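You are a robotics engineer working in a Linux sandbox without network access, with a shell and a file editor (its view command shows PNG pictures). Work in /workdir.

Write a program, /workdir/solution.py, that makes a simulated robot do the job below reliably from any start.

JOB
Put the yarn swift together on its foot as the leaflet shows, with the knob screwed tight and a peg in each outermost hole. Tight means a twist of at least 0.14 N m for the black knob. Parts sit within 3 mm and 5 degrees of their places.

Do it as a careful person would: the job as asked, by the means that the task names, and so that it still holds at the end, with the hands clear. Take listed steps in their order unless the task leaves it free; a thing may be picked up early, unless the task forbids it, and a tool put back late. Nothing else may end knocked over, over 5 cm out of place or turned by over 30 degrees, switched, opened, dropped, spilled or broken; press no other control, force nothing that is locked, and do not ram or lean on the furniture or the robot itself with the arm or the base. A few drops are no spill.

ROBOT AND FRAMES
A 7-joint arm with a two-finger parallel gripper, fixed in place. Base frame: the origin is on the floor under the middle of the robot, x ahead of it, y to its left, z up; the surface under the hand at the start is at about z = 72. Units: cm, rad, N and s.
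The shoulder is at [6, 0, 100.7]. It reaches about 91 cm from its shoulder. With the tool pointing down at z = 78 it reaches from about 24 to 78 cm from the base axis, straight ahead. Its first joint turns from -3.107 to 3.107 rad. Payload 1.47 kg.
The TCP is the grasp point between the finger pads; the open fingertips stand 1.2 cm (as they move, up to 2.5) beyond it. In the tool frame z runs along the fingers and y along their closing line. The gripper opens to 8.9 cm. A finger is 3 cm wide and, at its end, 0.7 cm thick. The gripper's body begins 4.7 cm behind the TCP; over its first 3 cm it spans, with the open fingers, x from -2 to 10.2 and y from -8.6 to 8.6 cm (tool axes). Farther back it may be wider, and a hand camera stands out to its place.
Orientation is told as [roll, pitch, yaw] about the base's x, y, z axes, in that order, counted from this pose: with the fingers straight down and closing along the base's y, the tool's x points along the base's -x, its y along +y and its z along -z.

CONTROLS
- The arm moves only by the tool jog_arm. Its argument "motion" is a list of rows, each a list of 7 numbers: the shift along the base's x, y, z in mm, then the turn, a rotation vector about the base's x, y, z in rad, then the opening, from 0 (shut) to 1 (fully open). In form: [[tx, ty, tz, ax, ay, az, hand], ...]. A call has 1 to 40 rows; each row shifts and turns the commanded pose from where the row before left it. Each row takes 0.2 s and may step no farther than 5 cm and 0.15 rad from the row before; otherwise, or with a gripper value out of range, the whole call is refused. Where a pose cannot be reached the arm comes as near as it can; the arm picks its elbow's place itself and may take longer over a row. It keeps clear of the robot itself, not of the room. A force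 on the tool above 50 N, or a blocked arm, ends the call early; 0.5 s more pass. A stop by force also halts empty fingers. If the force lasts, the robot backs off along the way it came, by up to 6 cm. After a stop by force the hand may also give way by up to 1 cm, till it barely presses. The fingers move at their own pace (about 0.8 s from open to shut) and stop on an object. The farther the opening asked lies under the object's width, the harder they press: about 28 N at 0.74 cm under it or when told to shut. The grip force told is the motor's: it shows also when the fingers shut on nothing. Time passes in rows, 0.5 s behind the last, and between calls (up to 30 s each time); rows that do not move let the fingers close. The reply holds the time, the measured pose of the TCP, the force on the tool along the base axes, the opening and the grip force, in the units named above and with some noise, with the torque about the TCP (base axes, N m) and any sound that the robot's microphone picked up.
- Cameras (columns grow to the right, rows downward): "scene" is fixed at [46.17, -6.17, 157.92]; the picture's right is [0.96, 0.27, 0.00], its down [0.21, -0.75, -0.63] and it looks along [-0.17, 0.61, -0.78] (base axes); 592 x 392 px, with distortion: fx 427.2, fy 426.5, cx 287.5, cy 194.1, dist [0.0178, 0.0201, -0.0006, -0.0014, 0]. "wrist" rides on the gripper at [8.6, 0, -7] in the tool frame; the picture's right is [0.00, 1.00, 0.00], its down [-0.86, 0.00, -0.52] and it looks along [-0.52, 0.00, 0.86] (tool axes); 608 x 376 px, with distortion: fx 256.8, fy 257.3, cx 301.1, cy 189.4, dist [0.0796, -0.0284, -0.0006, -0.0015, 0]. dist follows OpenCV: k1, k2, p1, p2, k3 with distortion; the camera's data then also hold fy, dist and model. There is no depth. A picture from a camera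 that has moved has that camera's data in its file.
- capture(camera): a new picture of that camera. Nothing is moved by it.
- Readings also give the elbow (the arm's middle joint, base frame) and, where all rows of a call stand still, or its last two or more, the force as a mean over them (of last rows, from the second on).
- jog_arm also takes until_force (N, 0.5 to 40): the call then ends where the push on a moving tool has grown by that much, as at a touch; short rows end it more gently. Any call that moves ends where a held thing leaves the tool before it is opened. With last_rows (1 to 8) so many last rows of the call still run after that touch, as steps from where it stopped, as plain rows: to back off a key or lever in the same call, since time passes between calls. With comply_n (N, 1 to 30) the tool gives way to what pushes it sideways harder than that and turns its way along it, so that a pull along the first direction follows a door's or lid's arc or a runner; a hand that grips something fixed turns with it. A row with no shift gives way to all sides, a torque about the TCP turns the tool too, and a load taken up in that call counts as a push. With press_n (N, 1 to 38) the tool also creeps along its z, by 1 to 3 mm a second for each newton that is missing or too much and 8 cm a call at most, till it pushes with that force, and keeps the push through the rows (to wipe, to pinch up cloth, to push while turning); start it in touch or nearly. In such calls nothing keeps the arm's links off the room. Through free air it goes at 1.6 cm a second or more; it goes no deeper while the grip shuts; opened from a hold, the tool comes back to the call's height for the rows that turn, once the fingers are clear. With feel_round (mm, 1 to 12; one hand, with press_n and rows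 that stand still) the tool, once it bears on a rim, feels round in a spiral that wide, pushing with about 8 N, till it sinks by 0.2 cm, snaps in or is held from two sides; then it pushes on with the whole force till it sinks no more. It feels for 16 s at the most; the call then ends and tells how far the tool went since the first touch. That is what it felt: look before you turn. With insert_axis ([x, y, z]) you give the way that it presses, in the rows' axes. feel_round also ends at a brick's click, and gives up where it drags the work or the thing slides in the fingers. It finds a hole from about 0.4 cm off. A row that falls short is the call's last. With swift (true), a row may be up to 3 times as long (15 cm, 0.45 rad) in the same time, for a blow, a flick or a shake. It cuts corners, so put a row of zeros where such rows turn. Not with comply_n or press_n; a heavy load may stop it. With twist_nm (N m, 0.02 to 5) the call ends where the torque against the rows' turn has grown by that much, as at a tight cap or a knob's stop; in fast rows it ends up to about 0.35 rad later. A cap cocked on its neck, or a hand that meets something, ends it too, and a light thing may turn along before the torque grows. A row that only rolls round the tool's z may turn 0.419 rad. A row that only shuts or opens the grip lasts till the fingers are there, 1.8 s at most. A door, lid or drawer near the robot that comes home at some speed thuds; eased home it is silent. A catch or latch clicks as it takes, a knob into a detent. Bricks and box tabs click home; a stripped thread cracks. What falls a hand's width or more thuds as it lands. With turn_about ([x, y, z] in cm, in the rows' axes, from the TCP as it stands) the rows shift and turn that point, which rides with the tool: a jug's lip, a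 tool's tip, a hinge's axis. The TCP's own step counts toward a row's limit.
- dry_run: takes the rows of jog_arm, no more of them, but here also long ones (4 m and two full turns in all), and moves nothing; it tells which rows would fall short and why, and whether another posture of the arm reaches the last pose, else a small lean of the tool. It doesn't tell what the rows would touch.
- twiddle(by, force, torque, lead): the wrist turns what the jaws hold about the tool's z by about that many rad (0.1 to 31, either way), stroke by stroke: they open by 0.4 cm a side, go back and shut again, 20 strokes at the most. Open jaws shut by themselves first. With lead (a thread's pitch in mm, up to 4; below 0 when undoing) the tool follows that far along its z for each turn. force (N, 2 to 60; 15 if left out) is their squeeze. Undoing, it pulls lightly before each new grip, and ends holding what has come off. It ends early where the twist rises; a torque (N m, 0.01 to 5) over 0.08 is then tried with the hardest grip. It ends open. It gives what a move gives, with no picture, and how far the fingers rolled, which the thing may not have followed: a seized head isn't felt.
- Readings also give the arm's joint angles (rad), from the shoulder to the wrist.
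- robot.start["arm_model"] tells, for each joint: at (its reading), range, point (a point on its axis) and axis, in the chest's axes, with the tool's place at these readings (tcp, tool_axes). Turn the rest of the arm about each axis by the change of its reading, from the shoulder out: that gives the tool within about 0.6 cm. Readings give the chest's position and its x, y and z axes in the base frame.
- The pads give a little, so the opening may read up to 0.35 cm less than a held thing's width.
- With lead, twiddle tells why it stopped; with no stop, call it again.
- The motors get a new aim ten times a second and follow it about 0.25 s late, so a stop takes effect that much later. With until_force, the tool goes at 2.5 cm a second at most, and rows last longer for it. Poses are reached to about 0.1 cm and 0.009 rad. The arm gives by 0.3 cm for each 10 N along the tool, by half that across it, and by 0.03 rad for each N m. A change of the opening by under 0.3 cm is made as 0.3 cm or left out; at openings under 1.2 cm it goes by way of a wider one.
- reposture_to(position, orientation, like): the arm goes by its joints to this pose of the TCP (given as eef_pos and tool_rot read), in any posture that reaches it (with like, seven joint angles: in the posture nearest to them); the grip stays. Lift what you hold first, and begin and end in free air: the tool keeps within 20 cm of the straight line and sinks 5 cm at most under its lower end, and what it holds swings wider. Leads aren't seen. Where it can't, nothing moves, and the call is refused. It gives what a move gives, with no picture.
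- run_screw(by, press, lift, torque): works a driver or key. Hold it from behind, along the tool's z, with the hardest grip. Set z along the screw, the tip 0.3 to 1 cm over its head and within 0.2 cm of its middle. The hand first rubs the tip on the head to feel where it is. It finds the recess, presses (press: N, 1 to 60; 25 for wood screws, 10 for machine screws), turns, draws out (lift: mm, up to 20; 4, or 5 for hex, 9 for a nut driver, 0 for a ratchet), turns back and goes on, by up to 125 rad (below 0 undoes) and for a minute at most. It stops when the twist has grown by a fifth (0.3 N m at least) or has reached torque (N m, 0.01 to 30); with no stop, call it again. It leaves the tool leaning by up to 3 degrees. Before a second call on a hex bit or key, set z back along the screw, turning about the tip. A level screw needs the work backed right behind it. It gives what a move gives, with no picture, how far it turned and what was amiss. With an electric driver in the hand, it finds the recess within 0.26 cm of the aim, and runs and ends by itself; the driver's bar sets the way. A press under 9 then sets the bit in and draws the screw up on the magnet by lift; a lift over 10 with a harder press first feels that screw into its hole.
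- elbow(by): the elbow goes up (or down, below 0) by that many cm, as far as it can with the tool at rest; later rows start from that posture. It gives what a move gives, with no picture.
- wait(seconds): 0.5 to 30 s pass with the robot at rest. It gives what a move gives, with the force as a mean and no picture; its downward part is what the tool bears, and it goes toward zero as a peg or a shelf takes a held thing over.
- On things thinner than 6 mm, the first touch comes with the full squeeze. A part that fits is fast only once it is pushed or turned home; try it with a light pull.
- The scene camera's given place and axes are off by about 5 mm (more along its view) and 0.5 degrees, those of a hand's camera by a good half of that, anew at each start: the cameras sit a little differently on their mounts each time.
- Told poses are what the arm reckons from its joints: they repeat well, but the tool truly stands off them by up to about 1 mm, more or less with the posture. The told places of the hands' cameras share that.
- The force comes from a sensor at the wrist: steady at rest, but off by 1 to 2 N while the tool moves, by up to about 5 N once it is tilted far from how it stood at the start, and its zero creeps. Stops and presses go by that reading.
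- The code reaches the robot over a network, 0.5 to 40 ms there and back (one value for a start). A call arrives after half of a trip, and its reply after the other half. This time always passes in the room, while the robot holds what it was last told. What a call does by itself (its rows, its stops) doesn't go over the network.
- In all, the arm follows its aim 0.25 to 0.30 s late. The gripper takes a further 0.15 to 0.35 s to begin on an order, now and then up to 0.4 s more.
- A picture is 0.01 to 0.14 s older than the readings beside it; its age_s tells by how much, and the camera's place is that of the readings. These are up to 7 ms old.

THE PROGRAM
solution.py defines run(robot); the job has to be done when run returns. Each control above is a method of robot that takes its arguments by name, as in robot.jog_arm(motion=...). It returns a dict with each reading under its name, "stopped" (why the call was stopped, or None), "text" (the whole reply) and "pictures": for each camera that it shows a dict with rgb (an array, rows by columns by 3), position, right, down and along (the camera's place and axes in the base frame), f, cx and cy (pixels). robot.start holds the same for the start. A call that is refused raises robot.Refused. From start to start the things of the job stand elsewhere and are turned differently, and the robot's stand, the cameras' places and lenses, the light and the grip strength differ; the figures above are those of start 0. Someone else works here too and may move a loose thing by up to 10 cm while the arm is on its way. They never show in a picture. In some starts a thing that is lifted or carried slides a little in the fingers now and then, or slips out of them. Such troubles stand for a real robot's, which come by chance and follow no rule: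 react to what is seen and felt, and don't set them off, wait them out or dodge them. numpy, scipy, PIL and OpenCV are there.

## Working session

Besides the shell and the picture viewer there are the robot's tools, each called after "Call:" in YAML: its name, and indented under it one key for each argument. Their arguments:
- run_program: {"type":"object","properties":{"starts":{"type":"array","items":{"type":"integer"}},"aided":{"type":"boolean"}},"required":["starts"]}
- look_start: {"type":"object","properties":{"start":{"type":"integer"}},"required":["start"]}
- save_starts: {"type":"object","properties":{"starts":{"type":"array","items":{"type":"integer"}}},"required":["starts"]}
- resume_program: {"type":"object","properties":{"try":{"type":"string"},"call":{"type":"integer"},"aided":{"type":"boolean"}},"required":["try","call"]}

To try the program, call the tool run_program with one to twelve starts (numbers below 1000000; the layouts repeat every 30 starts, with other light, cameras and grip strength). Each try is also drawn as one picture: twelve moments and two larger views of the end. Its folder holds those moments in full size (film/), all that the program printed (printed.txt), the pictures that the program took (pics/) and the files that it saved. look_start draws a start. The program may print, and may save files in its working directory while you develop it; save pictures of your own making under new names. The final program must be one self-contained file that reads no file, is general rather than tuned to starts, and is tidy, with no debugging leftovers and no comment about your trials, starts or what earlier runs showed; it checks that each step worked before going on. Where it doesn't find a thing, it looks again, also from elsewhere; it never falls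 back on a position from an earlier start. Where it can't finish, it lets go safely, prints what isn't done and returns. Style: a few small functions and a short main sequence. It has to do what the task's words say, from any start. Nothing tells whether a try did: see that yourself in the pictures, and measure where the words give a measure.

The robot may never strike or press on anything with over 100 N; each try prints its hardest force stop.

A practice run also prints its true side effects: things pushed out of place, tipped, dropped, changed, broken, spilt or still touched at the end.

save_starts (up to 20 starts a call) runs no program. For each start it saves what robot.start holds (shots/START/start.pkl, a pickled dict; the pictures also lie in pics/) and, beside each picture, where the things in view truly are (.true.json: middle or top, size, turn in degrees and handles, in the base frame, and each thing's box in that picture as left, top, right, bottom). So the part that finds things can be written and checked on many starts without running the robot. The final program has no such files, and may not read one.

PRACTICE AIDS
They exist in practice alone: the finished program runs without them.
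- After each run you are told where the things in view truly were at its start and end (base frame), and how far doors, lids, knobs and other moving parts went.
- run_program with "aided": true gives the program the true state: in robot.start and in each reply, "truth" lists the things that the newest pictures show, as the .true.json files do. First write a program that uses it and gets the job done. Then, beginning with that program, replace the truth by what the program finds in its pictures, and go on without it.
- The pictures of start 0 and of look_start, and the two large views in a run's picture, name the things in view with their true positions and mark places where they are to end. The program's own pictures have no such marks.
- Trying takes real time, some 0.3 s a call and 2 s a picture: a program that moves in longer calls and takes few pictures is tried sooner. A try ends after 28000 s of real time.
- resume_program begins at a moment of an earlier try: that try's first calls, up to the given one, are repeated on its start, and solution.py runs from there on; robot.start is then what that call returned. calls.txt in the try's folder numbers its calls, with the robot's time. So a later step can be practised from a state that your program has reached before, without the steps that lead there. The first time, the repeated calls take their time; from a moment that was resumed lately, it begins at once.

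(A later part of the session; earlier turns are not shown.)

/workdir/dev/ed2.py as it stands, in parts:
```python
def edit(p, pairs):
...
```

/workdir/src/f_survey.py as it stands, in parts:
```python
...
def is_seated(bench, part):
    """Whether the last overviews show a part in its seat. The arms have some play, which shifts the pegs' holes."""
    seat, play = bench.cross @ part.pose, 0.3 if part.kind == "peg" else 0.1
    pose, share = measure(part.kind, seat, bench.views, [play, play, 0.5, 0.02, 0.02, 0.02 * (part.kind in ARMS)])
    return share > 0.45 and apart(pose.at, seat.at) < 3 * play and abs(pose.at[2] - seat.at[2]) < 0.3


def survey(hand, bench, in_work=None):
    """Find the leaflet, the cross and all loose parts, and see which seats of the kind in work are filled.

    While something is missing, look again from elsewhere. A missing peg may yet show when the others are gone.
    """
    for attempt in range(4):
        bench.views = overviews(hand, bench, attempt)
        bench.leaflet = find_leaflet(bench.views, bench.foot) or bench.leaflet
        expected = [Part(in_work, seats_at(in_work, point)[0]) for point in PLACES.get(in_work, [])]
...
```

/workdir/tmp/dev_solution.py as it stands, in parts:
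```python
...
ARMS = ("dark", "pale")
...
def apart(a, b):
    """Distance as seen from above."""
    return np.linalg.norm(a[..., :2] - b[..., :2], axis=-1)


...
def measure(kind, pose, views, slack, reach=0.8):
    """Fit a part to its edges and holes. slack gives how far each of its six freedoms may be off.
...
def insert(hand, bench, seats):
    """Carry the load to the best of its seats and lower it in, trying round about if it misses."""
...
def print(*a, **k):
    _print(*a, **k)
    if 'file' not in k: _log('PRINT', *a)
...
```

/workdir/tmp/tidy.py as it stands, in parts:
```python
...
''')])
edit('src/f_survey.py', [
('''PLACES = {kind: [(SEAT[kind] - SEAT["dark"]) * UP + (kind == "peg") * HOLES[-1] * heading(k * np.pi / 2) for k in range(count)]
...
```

View /workdir/runs/103_start282/film.png

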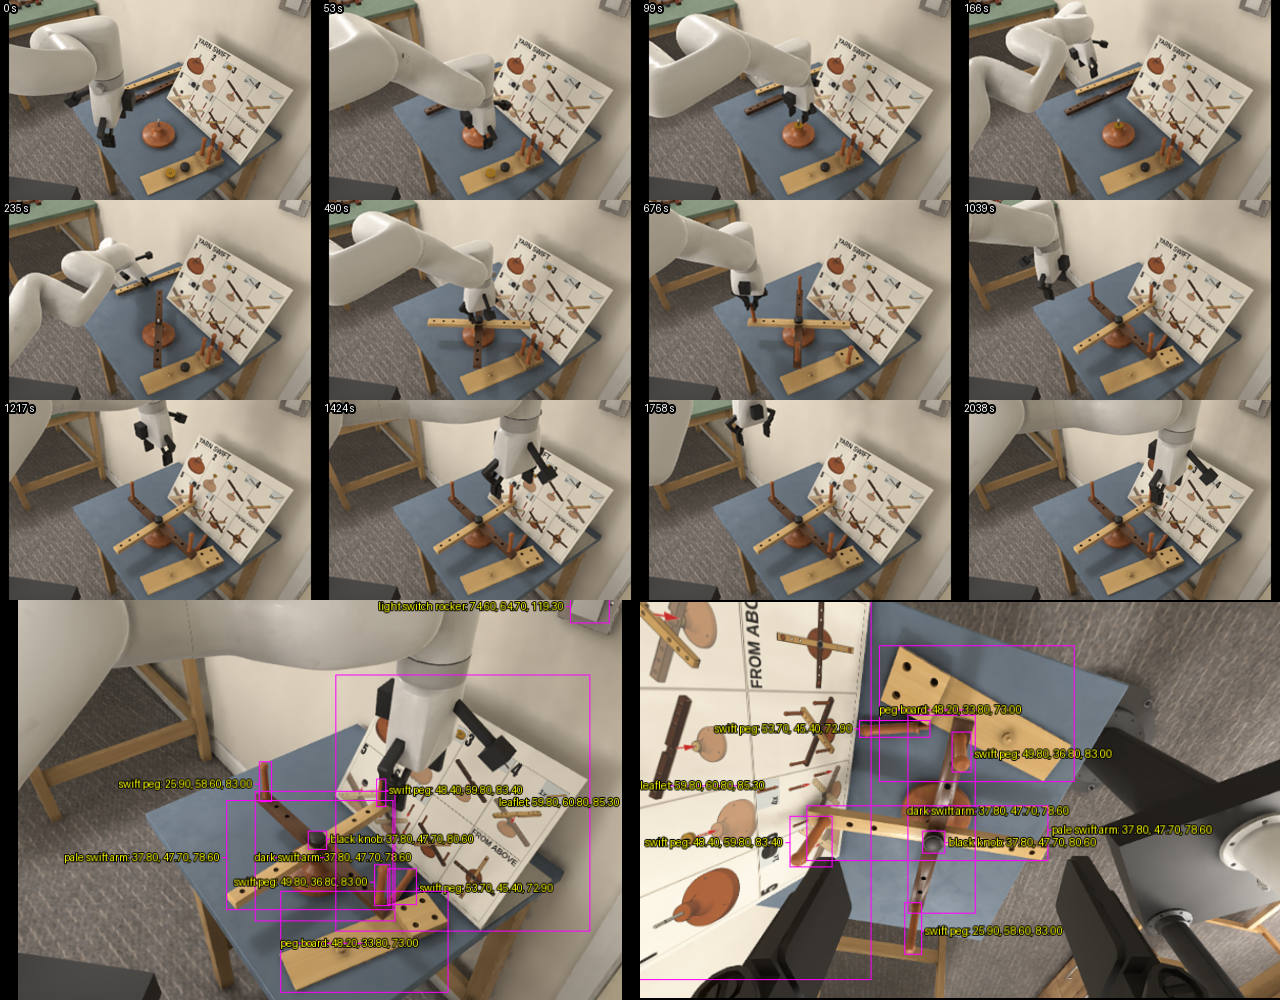

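```bash
cd /workdir && sed -n '/^insert/,/thud/p' runs/102_start75/log.txt | grep -v "moved \[.*share 0.[0-6]" | head -30 | cut -c1-190; echo; echo ======; awk '/swing_cross 138/{f=1} f' runs/103_start282/log.txt | head -36 | cut -c1-190
```

```text
insert
  [21] pic 6 [18.96, 31.75, 92.01] [-0.002, 0.007, -1.307]
    measure peg [18.83 31.71 81.99] ang -74.9 tilt 0.5 moved [-0.12 -0.01  0.02] share 1.00 views 1 | err [-0.02 -0.08 -0.01] truetilt 0
    measure peg [18.84 31.7  81.97] ang -74.9 tilt 0.5 moved [-0.11 -0.02  0.  ] share 1.00 views 1 | err [-0.02 -0.09 -0.03] truetilt 0
    centred_on_hole [18.55 32.91 78.  ] shift [-0.01  0.    0.  ] False
    sight_hole [18.53 32.91 78.  ] shift [-0.03 -0.    0.  ]
  [24] pic 7 [18.5, 32.94, 89.9] [0.012, 0.005, -1.316]
      peg at [-0.02 -0.01  1.86] face -90 arms [[77.7, 79.5], [77.7, 79.5]] pegs [(73.3, 91), (84.9, 0), (83.0, 0), (83.0, 0)]
    measure peg [18.54 32.93 79.89] ang -75.4 tilt 0.4 moved [-0.09  0.01  0.03] share 1.00 views 1 | err [ 0.01 -0.07 -0.01] truetilt 0
  [25] jog_arm t=895.0 [18.5, 32.99, 89.04] F [0.6, -0.6, -0.8] w 1.72    
  [26] pic 8 [18.5, 32.99, 89.04] [0.012, 0.005, -1.316]
      peg at [-0.02  0.04  1.  ] face -90 arms [[77.7, 79.5], [77.7, 79.5]] pegs [(73.3, 91), (84.1, 0), (83.0, 0), (83.0, 0)]
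    sag_between 0.02
  [27] jog_arm t=897.5 [18.51, 32.96, 88.65] F [0.7, -0.5, -0.8] w 1.72    
  [28] pic 9 [18.51, 32.96, 88.65] [0.012, 0.005, -1.316]
      peg at [-0.01  0.01  0.61] face -90 arms [[77.7, 79.5], [77.7, 79.5]] pegs [(73.3, 91), (83.6, 0), (83.0, 0), (83.0, 0)]
    sag_between 0.01
  [29] jog_arm t=900.1 [18.55, 32.98, 88.33] F [0.5, 0.1, -1.0] w 1.72    
  [30] pic 10 [18.55, 32.98, 88.33] [0.012, 0.005, -1.316]
      peg at [0.03 0.03 0.29] face -90 arms [[77.7, 79.5], [77.7, 79.5]] pegs [(73.3, 91), (83.3, 0), (83.0, 0), (83.0, 0)]
    sag_between -0.00
    drop_in True
    let_go peg [18.57 32.94 78.29] F [0.5, 0.1, -1.0]
  [31] jog_arm t=902.0 [18.55, 32.98, 88.33] F [0.6, 0.0, -0.8] w 1.64  ['heard: thud']  
insert
  [217] pic 57 [32.51, 53.15, 92.08] [-0.002, -0.002, -3.103]
    measure peg [32.43 53.13 81.99] ang -177.8 tilt 0.4 moved [-0.02 -0.04  0.03] share 1.00 views 1 | err [ 0.05 -0.05 -0.01] truetilt 0
    measure peg [32.41 53.12 81.96] ang -177.8 tilt 0.4 moved [-0.04 -0.04  0.  ] share 1.00 views 1 | err [ 0.03 -0.05 -0.04] truetilt 0
    centred_on_hole [33.63 53.26 78.  ] shift [-0.    0.01  0.  ] False
    sight_hole [33.63 53.28 78.  ] shift [-0.    0.03  0.  ]

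======
    swing_cross 138.65178205244894
survey peg
  [25] pic 6 [20.9, 59.14, 105.99] [-0.003, 0.002, -0.801]
  [27] pic 7 [37.2, 51.19, 106.03] [-0.002, 0.119, -2.369]
  [29] pic 8 [48.21, 32.7, 106.02] [0.002, 0.002, 2.346]
    find_cross [137.]
    measure foot [37.79 47.61 72.  ] ang 0.0 tilt 0.0 moved [ 0.   -0.03  0.  ] share 0.60 views 3 
    measure cross [37.84 47.64 77.7 ] ang 137.5 tilt 0.0 moved [0.05 0.03 0.  ] share 0.52 views 3 | err [ 0.04 -0.06  0.  ] truetilt 0
    measure peg [25.93 58.62 78.03] ang 137.5 tilt 0.1 moved [0.04 0.04 0.03] share 0.88 views 3 | err [ 0.03 -0.09  0.03] truetilt 0
    is_seated True peg
    measure peg [27.08 35.38 77.65] ang 137.5 tilt 0.8 moved [ 0.18 -0.31 -0.35] share 0.93 views 3 | err [-0.09 -0.04  0.25] truetilt 2
    is_seated False peg
    measure peg [49.78 36.7  78.07] ang 137.5 tilt 0.2 moved [-0.01 -0.    0.07] share 0.89 views 3 | err [-0.04 -0.1   0.07] truetilt 0
    is_seated True peg
    measure peg [48.9  59.16 77.82] ang 137.5 tilt 0.4 moved [ 0.12 -0.43 -0.18] share 0.09 views 3 | err [-1.32 13.08  9.92] truetilt 90
    is_seated False peg
    sight peg [49.09 41.12 73.02] ASTRAY t90  [-0.02 -0.1   0.09] ; [27.08 35.3  79.5 ] ASTRAY t1  [-0.13 -0.17  2.1 ] ;
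stand_up peg
pick peg
  [31] pic 9 [20.86, 38.64, 99.53] [-0.002, -0.002, -2.098]
  [33] pic 10 [32.95, 31.66, 99.64] [0.0, 0.0, -2.094]
    measure peg [27.27 35.46 77.55] ang -0.0 tilt 2.6 moved [ 0.2   0.16 -1.95] share 0.99 views 2 | err [-0.01 -0.08  0.15] truetilt 2
  [35] pic 11 [26.91, 35.23, 92.08] [0.0, -0.002, -2.094]
    measure peg [27.28 35.49 77.55] ang -0.0 tilt 2.6 moved [0.01 0.03 0.  ] share 0.97 views 1 | err [ 0.   -0.05  0.15] truetilt 2
  [36] jog_arm t=828.3 [26.93, 35.23, 87.64] F [0.1, -0.2, 0.3] w 2.75    
    best_way (array([54.25, 40.11, 82.61]), array([ 0.7 , -0.04,  0.  ]))
put_down
  [40] pic 12 [53.26, 39.38, 86.63] [0.0, -0.037, -2.438]
    measure peg [53.43 39.26 76.44] ang -139.7 tilt 1.3 moved [ 0.17 -0.12 -0.09] share 0.89 views 1 | err [ 0.02 -0.09  0.13] truetilt 1
    centred_on_hole [54.26 40.14 72.5 ] shift [0.06 0.06 0.  ] False
  [50] jog_arm t=857.7 [54.27, 40.23, 82.79] F [0.1, -0.7, 2.5] w 1.68    
    let_go peg [54.22 40.17 72.59] F [0.1, -0.7, 2.5]
survey peg
  [56] pic 13 [20.95, 59.18, 106.01] [0.0, 0.0, -0.801]
  [58] pic 14 [37.18, 51.22, 106.01] [0.0, 0.119, -2.367]
  [60] pic 15 [48.24, 32.59, 106.04] [-0.003, -0.002, 2.344]
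```

```bash
cd /workdir && grep -n "insert" runs/103_start282/log.txt | head; awk '/^insert/{f=1} f' runs/103_start282/log.txt | grep -v "moved \[.*share 0.[0-6].*views 1" | head -42 | cut -c1-190
```

```text
131:insert
insert
  [103] pic 26 [48.72, 58.11, 92.16] [-0.001, 0.309, -1.614]
    measure peg [48.68 58.31 82.06] ang -92.5 tilt 0.2 moved [-0.04 -0.06 -0.02] share 0.97 views 1 | err [-0.02 -0.08 -0.04] truetilt 0
    measure peg [48.68 58.32 82.08] ang -92.5 tilt 0.2 moved [-0.04 -0.05 -0.  ] share 0.97 views 1 | err [-0.02 -0.06 -0.02] truetilt 0
    centred_on_hole [48.43 59.61 78.  ] shift [-0.36  0.03  0.  ] False
    sight_hole [48.45 59.63 78.  ] shift [-0.35  0.05  0.  ]
  [109] pic 27 [48.51, 59.42, 89.9] [-0.001, 0.307, -1.614]
      peg at [0.03 0.01 1.82] face 39 arms [[77.7, 79.5], [77.0, 80.4]] pegs [(83.0, 0), (83.0, 0), (72.9, 90), (84.8, 1)]
    measure peg [48.51 59.69 79.8 ] ang -92.5 tilt 0.4 moved [ 0.    0.03 -0.02] share 0.97 views 1 | err [-0.01 -0.13  0.  ] truetilt 1
  [110] jog_arm t=1002.2 [48.5, 59.37, 89.05] F [-0.1, -0.4, 0.2] w 1.68    
  [111] pic 28 [48.5, 59.37, 89.05] [-0.001, 0.309, -1.614]
      peg at [ 0.02 -0.02  0.97] face 39 arms [[77.7, 79.5], [77.0, 80.4]] pegs [(83.0, 0), (83.0, 0), (72.9, 90), (84.0, 1)]
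    sag_between -0.11
  [112] jog_arm t=1004.7 [48.5, 59.37, 88.82] F [-0.3, -0.5, 1.6] w 1.65    
  [113] pic 29 [48.5, 59.37, 88.82] [-0.001, 0.309, -1.614]
      peg at [ 0.02 -0.02  0.74] face 39 arms [[77.7, 79.5], [77.0, 80.4]] pegs [(83.0, 0), (83.0, 0), (72.9, 90), (83.8, 1)]
    sag_between 0.05
  [114] jog_arm t=1006.9 [48.51, 59.37, 88.49] F [-0.3, -0.1, 0.3] w 1.68 stopped in row 7: TOUCH   
  [115] pic 30 [48.51, 59.37, 88.49] [-0.001, 0.309, -1.614]
      peg at [ 0.03 -0.02  0.41] face 39 arms [[77.7, 79.5], [77.3, 80.0]] pegs [(83.0, 0), (83.0, 0), (72.9, 90), (83.5, 1)]
    sag_between 0.15
    drop_in True
    let_go peg [48.47 59.61 78.41] F [-0.3, -0.1, 0.3]
survey peg
  [121] pic 31 [21.02, 59.18, 105.98] [0.0, 0.0, -0.796]
  [123] pic 32 [37.11, 51.19, 106.0] [0.0, 0.122, -2.372]
  [125] pic 33 [48.23, 32.68, 106.01] [-0.002, -0.003, 2.344]
    find_cross [138.]
    measure foot [37.81 47.63 72.  ] ang 0.0 tilt 0.0 moved [ 0.02 -0.01  0.  ] share 0.61 views 3 
    measure cross [37.86 47.65 77.7 ] ang 137.7 tilt 0.0 moved [0.05 0.02 0.  ] share 0.59 views 3 | err [ 0.06 -0.05  0.  ] truetilt 0
    measure peg [25.91 58.61 78.03] ang 137.7 tilt 0.1 moved [0.04 0.07 0.03] share 0.90 views 3 | err [ 0.01 -0.    0.03] truetilt 0
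    is_seated True peg
    measure peg [26.55 35.51 78.05] ang 137.7 tilt 0.3 moved [-0.41 -0.15  0.05] share 0.09 views 3 | err [  0.68 -23.08   0.05] truetilt 0
    is_seated False peg
    measure peg [49.8  36.71 78.06] ang 137.7 tilt 0.2 moved [-0.05 -0.04  0.06] share 0.92 views 3 | err [-0.01 -0.07  0.06] truetilt 0
    is_seated True peg
    measure peg [48.48 59.72 78.32] ang 137.7 tilt 0.6 moved [-0.27  0.08  0.32] share 0.79 views 3 | err [ 0.11 -0.13 -0.08] truetilt 1
    is_seated False peg
    sight peg [51.62 40.74 73.03] ASTRAY t90  [-0.   -0.12  0.11] ;
  [128] pic 34 [17.55, 45.58, 94.99] [-0.003, -0.001, -0.096]
  [131] pic 35 [35.02, 49.97, 106.03] [-0.004, 0.123, -1.675]
  [134] pic 36 [53.84, 41.49, 95.0] [0.003, 0.0, 3.048]
```

```bash
cd /workdir
python - <<'EOF'
import sys; sys.path.insert(0,'dev')
from ed2 import edit
edit('src/f_survey.py', [
(('    """Whether the last overviews show a part in its seat.', 'def survey('),
'''    """Whether the last overviews show a part in its seat. The arms have some play, which shifts the pegs' holes."""
    seat, (play, rock) = bench.cross @ part.pose, (0.3, 0.6) if part.kind == "peg" else (0.1, 0.3)
    pose, share = measure(part.kind, seat, bench.views, [play, play, 0.5, 0.02, 0.02, 0.02 * (part.kind in ARMS)])
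    return share > 0.45 and apart(pose.at, seat.at) < 3 * play and abs(pose.at[2] - seat.at[2]) < rock


''')])
EOF
grep -n "90[0-3]\.[0-9] s" runs/102_start75/calls.txt | head
cat > solution.py <<'EOF'
def show(robot, tag):
    T = robot.capture(camera="wrist")["truth"]
    print(tag, [(t['centre'], t['tilt']) for t in T if t['name'] == 'swift peg'], [t['foot_top_z'] for t in T if 'swift arm' in t['name']])
def run(robot):
    show(robot, 'before')
    r = robot.jog_arm(motion=[[0.0] * 6 + [1.62 / 8.88]] * 3)
    print(r['gripper_width'], [l for l in r['text'].split('\n') if l.startswith('heard')])
    show(robot, 'after')
EOF
```

```text
344:344 900.1 s jog_arm
345:345 900.1 s capture
346:346 902.0 s jog_arm
347:347 903.4 s jog_arm
784:784 1903.2 s jog_arm
785:785 1903.3 s capture
```

Call:
resume_program:
  try: "102_start75"
  call: 345
  aided: true

```text
start 75: the program ran to its end; ended at 902 s after 3 calls; force stops 0; side effects: sw peg1 is still touched; picture: runs/105_start75/film.png
truly, at the start (base frame, cm): brass washer middle [43.6, 16.1, 73.4], turned -41.0 degrees; dark swift arm middle [20.7, 53.7, 72.9], turned -47.0 degrees; pale swift arm middle [15.1, 59.3, 72.9], turned -39.0 degrees; swift peg middle [56.0, 27.7, 77.5], turned -41.0 degrees; swift peg middle [53.1, 30.2, 77.5], turned -41.0 degrees; swift peg middle [53.6, 24.8, 77.5], turned -41.0 degrees; swift peg middle [50.7, 27.3, 77.5], turned -41.0 degrees; black knob middle [42.4, 39.9, 73.0], turned -28.0 degrees
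truly, at the end (base frame, cm): dark swift arm middle [34.3, 37.1, 78.6], turned 15.0 degrees; pale swift arm middle [34.3, 37.1, 78.6], turned -75.0 degrees; swift peg middle [47.8, 20.4, 73.3], turned -114.0 degrees; swift peg middle [18.6, 33.0, 83.0], turned 43.0 degrees; swift peg middle [30.1, 52.8, 83.0], turned -76.0 degrees; swift peg middle [38.5, 21.5, 83.0], turned -48.0 degrees; black knob middle [34.3, 37.1, 80.6], turned -89.0 degrees; peg board middle [46.5, 19.5, 73.0], turned -41.0 degrees; leaflet middle [57.0, 52.4, 85.3], turned -44.0 degrees
truly, parts that move: light switch rocker turns from -7 (shut) to 7 (open) degrees: 7 at the start, 7 to 7 on the way, 7 at the end
before [([47.8, 20.4, 73.3], 91), ([18.6, 33.0, 83.3], 0), ([30.1, 52.8, 83.0], 0), ([38.5, 21.5, 83.0], 0)] [[77.7, 79.5], [77.7, 79.5]]
1.72 []
after [([47.8, 20.4, 73.3], 91), ([18.6, 33.0, 83.0], 0), ([30.1, 52.8, 83.0], 0), ([38.5, 21.5, 83.0], 0)] [[77.7, 79.5], [77.7, 79.5]]
```

```bash
cd /workdir && cp solution.py tmp/exp1.py && cat tmp/src_098/*.py > solution.py
```

```text
(no output)
```

```bash
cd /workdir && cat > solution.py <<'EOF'
def show(robot, tag):
    T = robot.capture(camera="wrist")["truth"]
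    print(tag, [(t['centre'], t['tilt']) for t in T if t['name'] == 'swift peg'], [t['foot_top_z'] for t in T if 'swift arm' in t['name']])
def run(robot):
    r = robot.jog_arm(motion=[[0.0] * 6 + [(1.72 - 0.1) / 8.88]] * 3)
    print(r['gripper_width'], r['clock'], [l for l in r['text'].split('\n') if l.startswith('heard')])
    show(robot, 'after')
EOF
```

```text
(no output)
```

Call:
resume_program:
  try: "102_start75"
  call: 345
  aided: true

```text
start 75: the program ran to its end; ended at 902 s after 2 calls; force stops 0; side effects: sw peg1 is still touched; picture: runs/106_start75/film.png
truly, at the start (base frame, cm): brass washer middle [43.6, 16.1, 73.4], turned -41.0 degrees; dark swift arm middle [20.7, 53.7, 72.9], turned -47.0 degrees; pale swift arm middle [15.1, 59.3, 72.9], turned -39.0 degrees; swift peg middle [56.0, 27.7, 77.5], turned -41.0 degrees; swift peg middle [53.1, 30.2, 77.5], turned -41.0 degrees; swift peg middle [53.6, 24.8, 77.5], turned -41.0 degrees; swift peg middle [50.7, 27.3, 77.5], turned -41.0 degrees; black knob middle [42.4, 39.9, 73.0], turned -28.0 degrees
truly, at the end (base frame, cm): dark swift arm middle [34.3, 37.1, 78.6], turned 15.0 degrees; pale swift arm middle [34.3, 37.1, 78.6], turned -75.0 degrees; swift peg middle [47.8, 20.4, 73.3], turned -114.0 degrees; swift peg middle [18.6, 33.0, 83.0], turned 43.0 degrees; swift peg middle [30.1, 52.8, 83.0], turned -76.0 degrees; swift peg middle [38.5, 21.5, 83.0], turned -48.0 degrees; black knob middle [34.3, 37.1, 80.6], turned -89.0 degrees; peg board middle [46.5, 19.5, 73.0], turned -41.0 degrees; leaflet middle [57.0, 52.4, 85.3], turned -44.0 degrees
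1.72 901.9 []
after [([47.8, 20.4, 73.3], 91), ([18.6, 33.0, 83.0], 0), ([30.1, 52.8, 83.0], 0), ([38.5, 21.5, 83.0], 0)] [[77.7, 79.5], [77.7, 79.5]]
```

```bash
cd /workdir && cat > tmp/cyc2.py <<'EOF'
import numpy as np, time
HS = [0.05, 0.3, 0.55]; N = 600
def run(robot):
    rng = np.random.default_rng(int(time.time())); t0 = time.time()
    seat = np.array(robot.start['eef_pos']) - [0.02, 0.02, 0.29]; pos = np.array(robot.start['eef_pos']); done = {}
    def go(goal, w, rows=1, more=2):
        nonlocal pos
        step = (goal - pos) * 10 / rows if goal is not None else np.zeros(3)
        r = robot.jog_arm(motion=[[*step, 0, 0, 0, w / 8.88]] * rows + [[0] * 6 + [w / 8.88]] * more)
        pos = np.array(r['eef_pos']); return r, 'thud' in r['text']
    def state():
        T = robot.capture(camera="wrist")["truth"]
        return [(t['centre'], t['tilt']) for t in T if t['name'] == 'swift peg' and t['centre'][2] != 73.3], [t['foot_top_z'] for t in T if 'swift arm' in t['name']]
    go(None, 1.62); go(None, 2.8)
    for i in range(N):
        h = HS[i % len(HS)]; ev = None
        go(seat, 2.8); r, thud = go(None, 0.0)
        if thud or abs(r['gripper_width'] - 1.7) > .2: ev = 'grip'
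        if not ev:
            r, thud = go(seat + [*rng.normal(0, .025, 2), h], 0.0, 3); hh = pos[2] - seat[2]
            if thud or abs(r['gripper_width'] - 1.7) > .2: ev = 'lift'
        if not ev:
            time.sleep(rng.uniform(0, .4)); r, thud = go(None, r['gripper_width'] - .1); r2, thud2 = go(None, 2.8)
            if thud or thud2: ev = f'release {thud} {thud2} {r["gripper_width"]}'
        done[h] = done.get(h, 0) + 1
        if ev or i % 30 == 29:
            s = state()
            if ev or len(s[0]) < 3 or any(abs(c[2] - 83) > .25 or t > 3 for c, t in s[0]): print('EVENT', i, ev, h, round(hh, 2), s); break
    print(done, round(time.time() - t0), state())
EOF
cp tmp/cyc2.py solution.py
```

```text
(no output)
```

Call:
resume_program:
  try: "102_start75"
  call: 345
  aided: true

```text
start 75: the program ran to its end; ended at 951 s after 34 calls; force stops 1, the hardest at 209 N; side effects: none; picture: runs/107_start75/film.png
truly, at the start (base frame, cm): brass washer middle [43.6, 16.1, 73.4], turned -41.0 degrees; dark swift arm middle [20.7, 53.7, 72.9], turned -47.0 degrees; pale swift arm middle [15.1, 59.3, 72.9], turned -39.0 degrees; swift peg middle [56.0, 27.7, 77.5], turned -41.0 degrees; swift peg middle [53.1, 30.2, 77.5], turned -41.0 degrees; swift peg middle [53.6, 24.8, 77.5], turned -41.0 degrees; swift peg middle [50.7, 27.3, 77.5], turned -41.0 degrees; black knob middle [42.4, 39.9, 73.0], turned -28.0 degrees
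truly, at the end (base frame, cm): dark swift arm middle [34.3, 37.2, 78.6], turned -4.0 degrees; pale swift arm middle [34.2, 37.2, 78.6], turned -95.0 degrees; swift peg middle [47.8, 20.4, 73.3], turned -114.0 degrees; swift peg middle [21.1, 46.2, 72.9], turned 111.0 degrees; swift peg middle [23.5, 57.3, 72.9], turned -172.0 degrees; swift peg middle [28.5, 21.8, 72.9], turned -102.0 degrees; black knob middle [34.3, 37.1, 80.6], turned -91.0 degrees; peg board middle [46.5, 19.5, 73.0], turned -41.0 degrees
EVENT 5 release False True 4.08 0.55 0.5 ([([21.1, 46.2, 72.9], 90), ([23.6, 57.3, 72.9], 90), ([28.5, 21.8, 72.9], 90)], [[77.7, 79.5], [77.7, 79.5]])
{0.05: 2, 0.3: 2, 0.55: 2} 68 ([([21.1, 46.2, 72.9], 90), ([23.5, 57.3, 72.9], 90), ([28.5, 21.8, 72.9], 90)], [[77.7, 79.5], [77.7, 79.5]])
```

```bash
cd /workdir && cat tmp/src_098/*.py > solution.py
```

```text
(no output)
```

```bash
cd /workdir; sed 's/^HS = .*/HS = [0.3]; N = 120/' tmp/cyc2.py > solution.py
```

```text
(no output)
```

Call:
resume_program:
  try: "102_start75"
  call: 345
  aided: true

```text
start 75: the program ran to its end; ended at 971 s after 46 calls; force stops 0; side effects: none; picture: runs/108_start75/film.png
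truly, at the start (base frame, cm): brass washer middle [43.6, 16.1, 73.4], turned -41.0 degrees; dark swift arm middle [20.7, 53.7, 72.9], turned -47.0 degrees; pale swift arm middle [15.1, 59.3, 72.9], turned -39.0 degrees; swift peg middle [56.0, 27.7, 77.5], turned -41.0 degrees; swift peg middle [53.1, 30.2, 77.5], turned -41.0 degrees; swift peg middle [53.6, 24.8, 77.5], turned -41.0 degrees; swift peg middle [50.7, 27.3, 77.5], turned -41.0 degrees; black knob middle [42.4, 39.9, 73.0], turned -28.0 degrees
truly, at the end (base frame, cm): brass washer middle [34.3, 37.1, 77.5], turned -2.0 degrees; dark swift arm middle [34.4, 37.1, 78.6], turned 88.0 degrees; pale swift arm middle [34.4, 37.1, 78.6], turned -4.0 degrees; swift peg middle [47.8, 20.4, 73.3], turned -114.0 degrees; swift peg middle [34.6, 23.6, 83.1], turned -165.0 degrees; swift peg middle [22.9, 52.1, 72.9], turned -80.0 degrees; black knob middle [34.3, 37.1, 80.6], turned -89.0 degrees; peg board middle [46.5, 19.5, 73.0], turned -41.0 degrees; leaflet middle [57.0, 52.4, 85.3], turned -44.0 degrees
EVENT 8 grip 0.3 0.32 ([([34.6, 23.6, 83.1], 40), ([22.9, 52.1, 72.9], 90)], [[77.7, 79.5], [77.7, 79.5]])
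{0.3: 9} 87 ([([34.6, 23.6, 83.1], 40), ([22.9, 52.1, 72.9], 90)], [[77.7, 79.5], [77.7, 79.5]])
```

```bash
cd /workdir && sed 's/^HS = .*/HS = [0.08]; N = 120/' tmp/cyc2.py > solution.py
```

```text
(no output)
```

Call:
resume_program:
  try: "102_start75"
  call: 345
  aided: true

```text
start 75: the program ran to its end; ended at 1855 s after 607 calls; force stops 0; side effects: none; picture: runs/109_start75/film.png
truly, at the start (base frame, cm): brass washer middle [43.6, 16.1, 73.4], turned -41.0 degrees; dark swift arm middle [20.7, 53.7, 72.9], turned -47.0 degrees; pale swift arm middle [15.1, 59.3, 72.9], turned -39.0 degrees; swift peg middle [56.0, 27.7, 77.5], turned -41.0 degrees; swift peg middle [53.1, 30.2, 77.5], turned -41.0 degrees; swift peg middle [53.6, 24.8, 77.5], turned -41.0 degrees; swift peg middle [50.7, 27.3, 77.5], turned -41.0 degrees; black knob middle [42.4, 39.9, 73.0], turned -28.0 degrees
truly, at the end (base frame, cm): dark swift arm middle [34.3, 37.1, 78.6], turned 15.0 degrees; pale swift arm middle [34.2, 37.1, 78.6], turned -75.0 degrees; swift peg middle [47.8, 20.4, 73.3], turned -114.0 degrees; swift peg middle [18.6, 32.8, 83.0], turned 42.0 degrees; swift peg middle [30.1, 52.8, 83.0], turned -76.0 degrees; swift peg middle [38.5, 21.5, 83.0], turned -48.0 degrees; black knob middle [34.3, 37.1, 80.6], turned -89.0 degrees; peg board middle [46.5, 19.5, 73.0], turned -41.0 degrees; leaflet middle [57.0, 52.4, 85.3], turned -44.0 degrees
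{0.08: 120} 1329 ([([18.6, 32.8, 83.0], 0), ([30.1, 52.8, 83.0], 0), ([38.5, 21.5, 83.0], 0)], [[77.7, 79.5], [77.7, 79.5]])
```

```bash
cd /workdir && cat tmp/src_098/*.py > solution.py
```

```text
(no output)
```

```bash
cd /workdir && ls src && wc -l src/*.py && md5sum solution.py && cat dev/build.sh
```

```text
a_head.py
b_view.py
c_find.py
d_plan.py
e_hand.py
f_survey.py
g_steps.py
  177 src/a_head.py
  290 src/b_view.py
  109 src/c_find.py
  231 src/d_plan.py
  129 src/e_hand.py
  173 src/f_survey.py
  446 src/g_steps.py
 1555 total
d7ac8f0d692656bc4d5a2df4c29761bd  solution.py
#!/bin/bash
cd /workdir; cat src/*.py > solution.py
if [ "$1" != final ]; then cat dev/hook.py $2 >> solution.py; fi
python -m py_compile solution.py && wc -l solution.py
```

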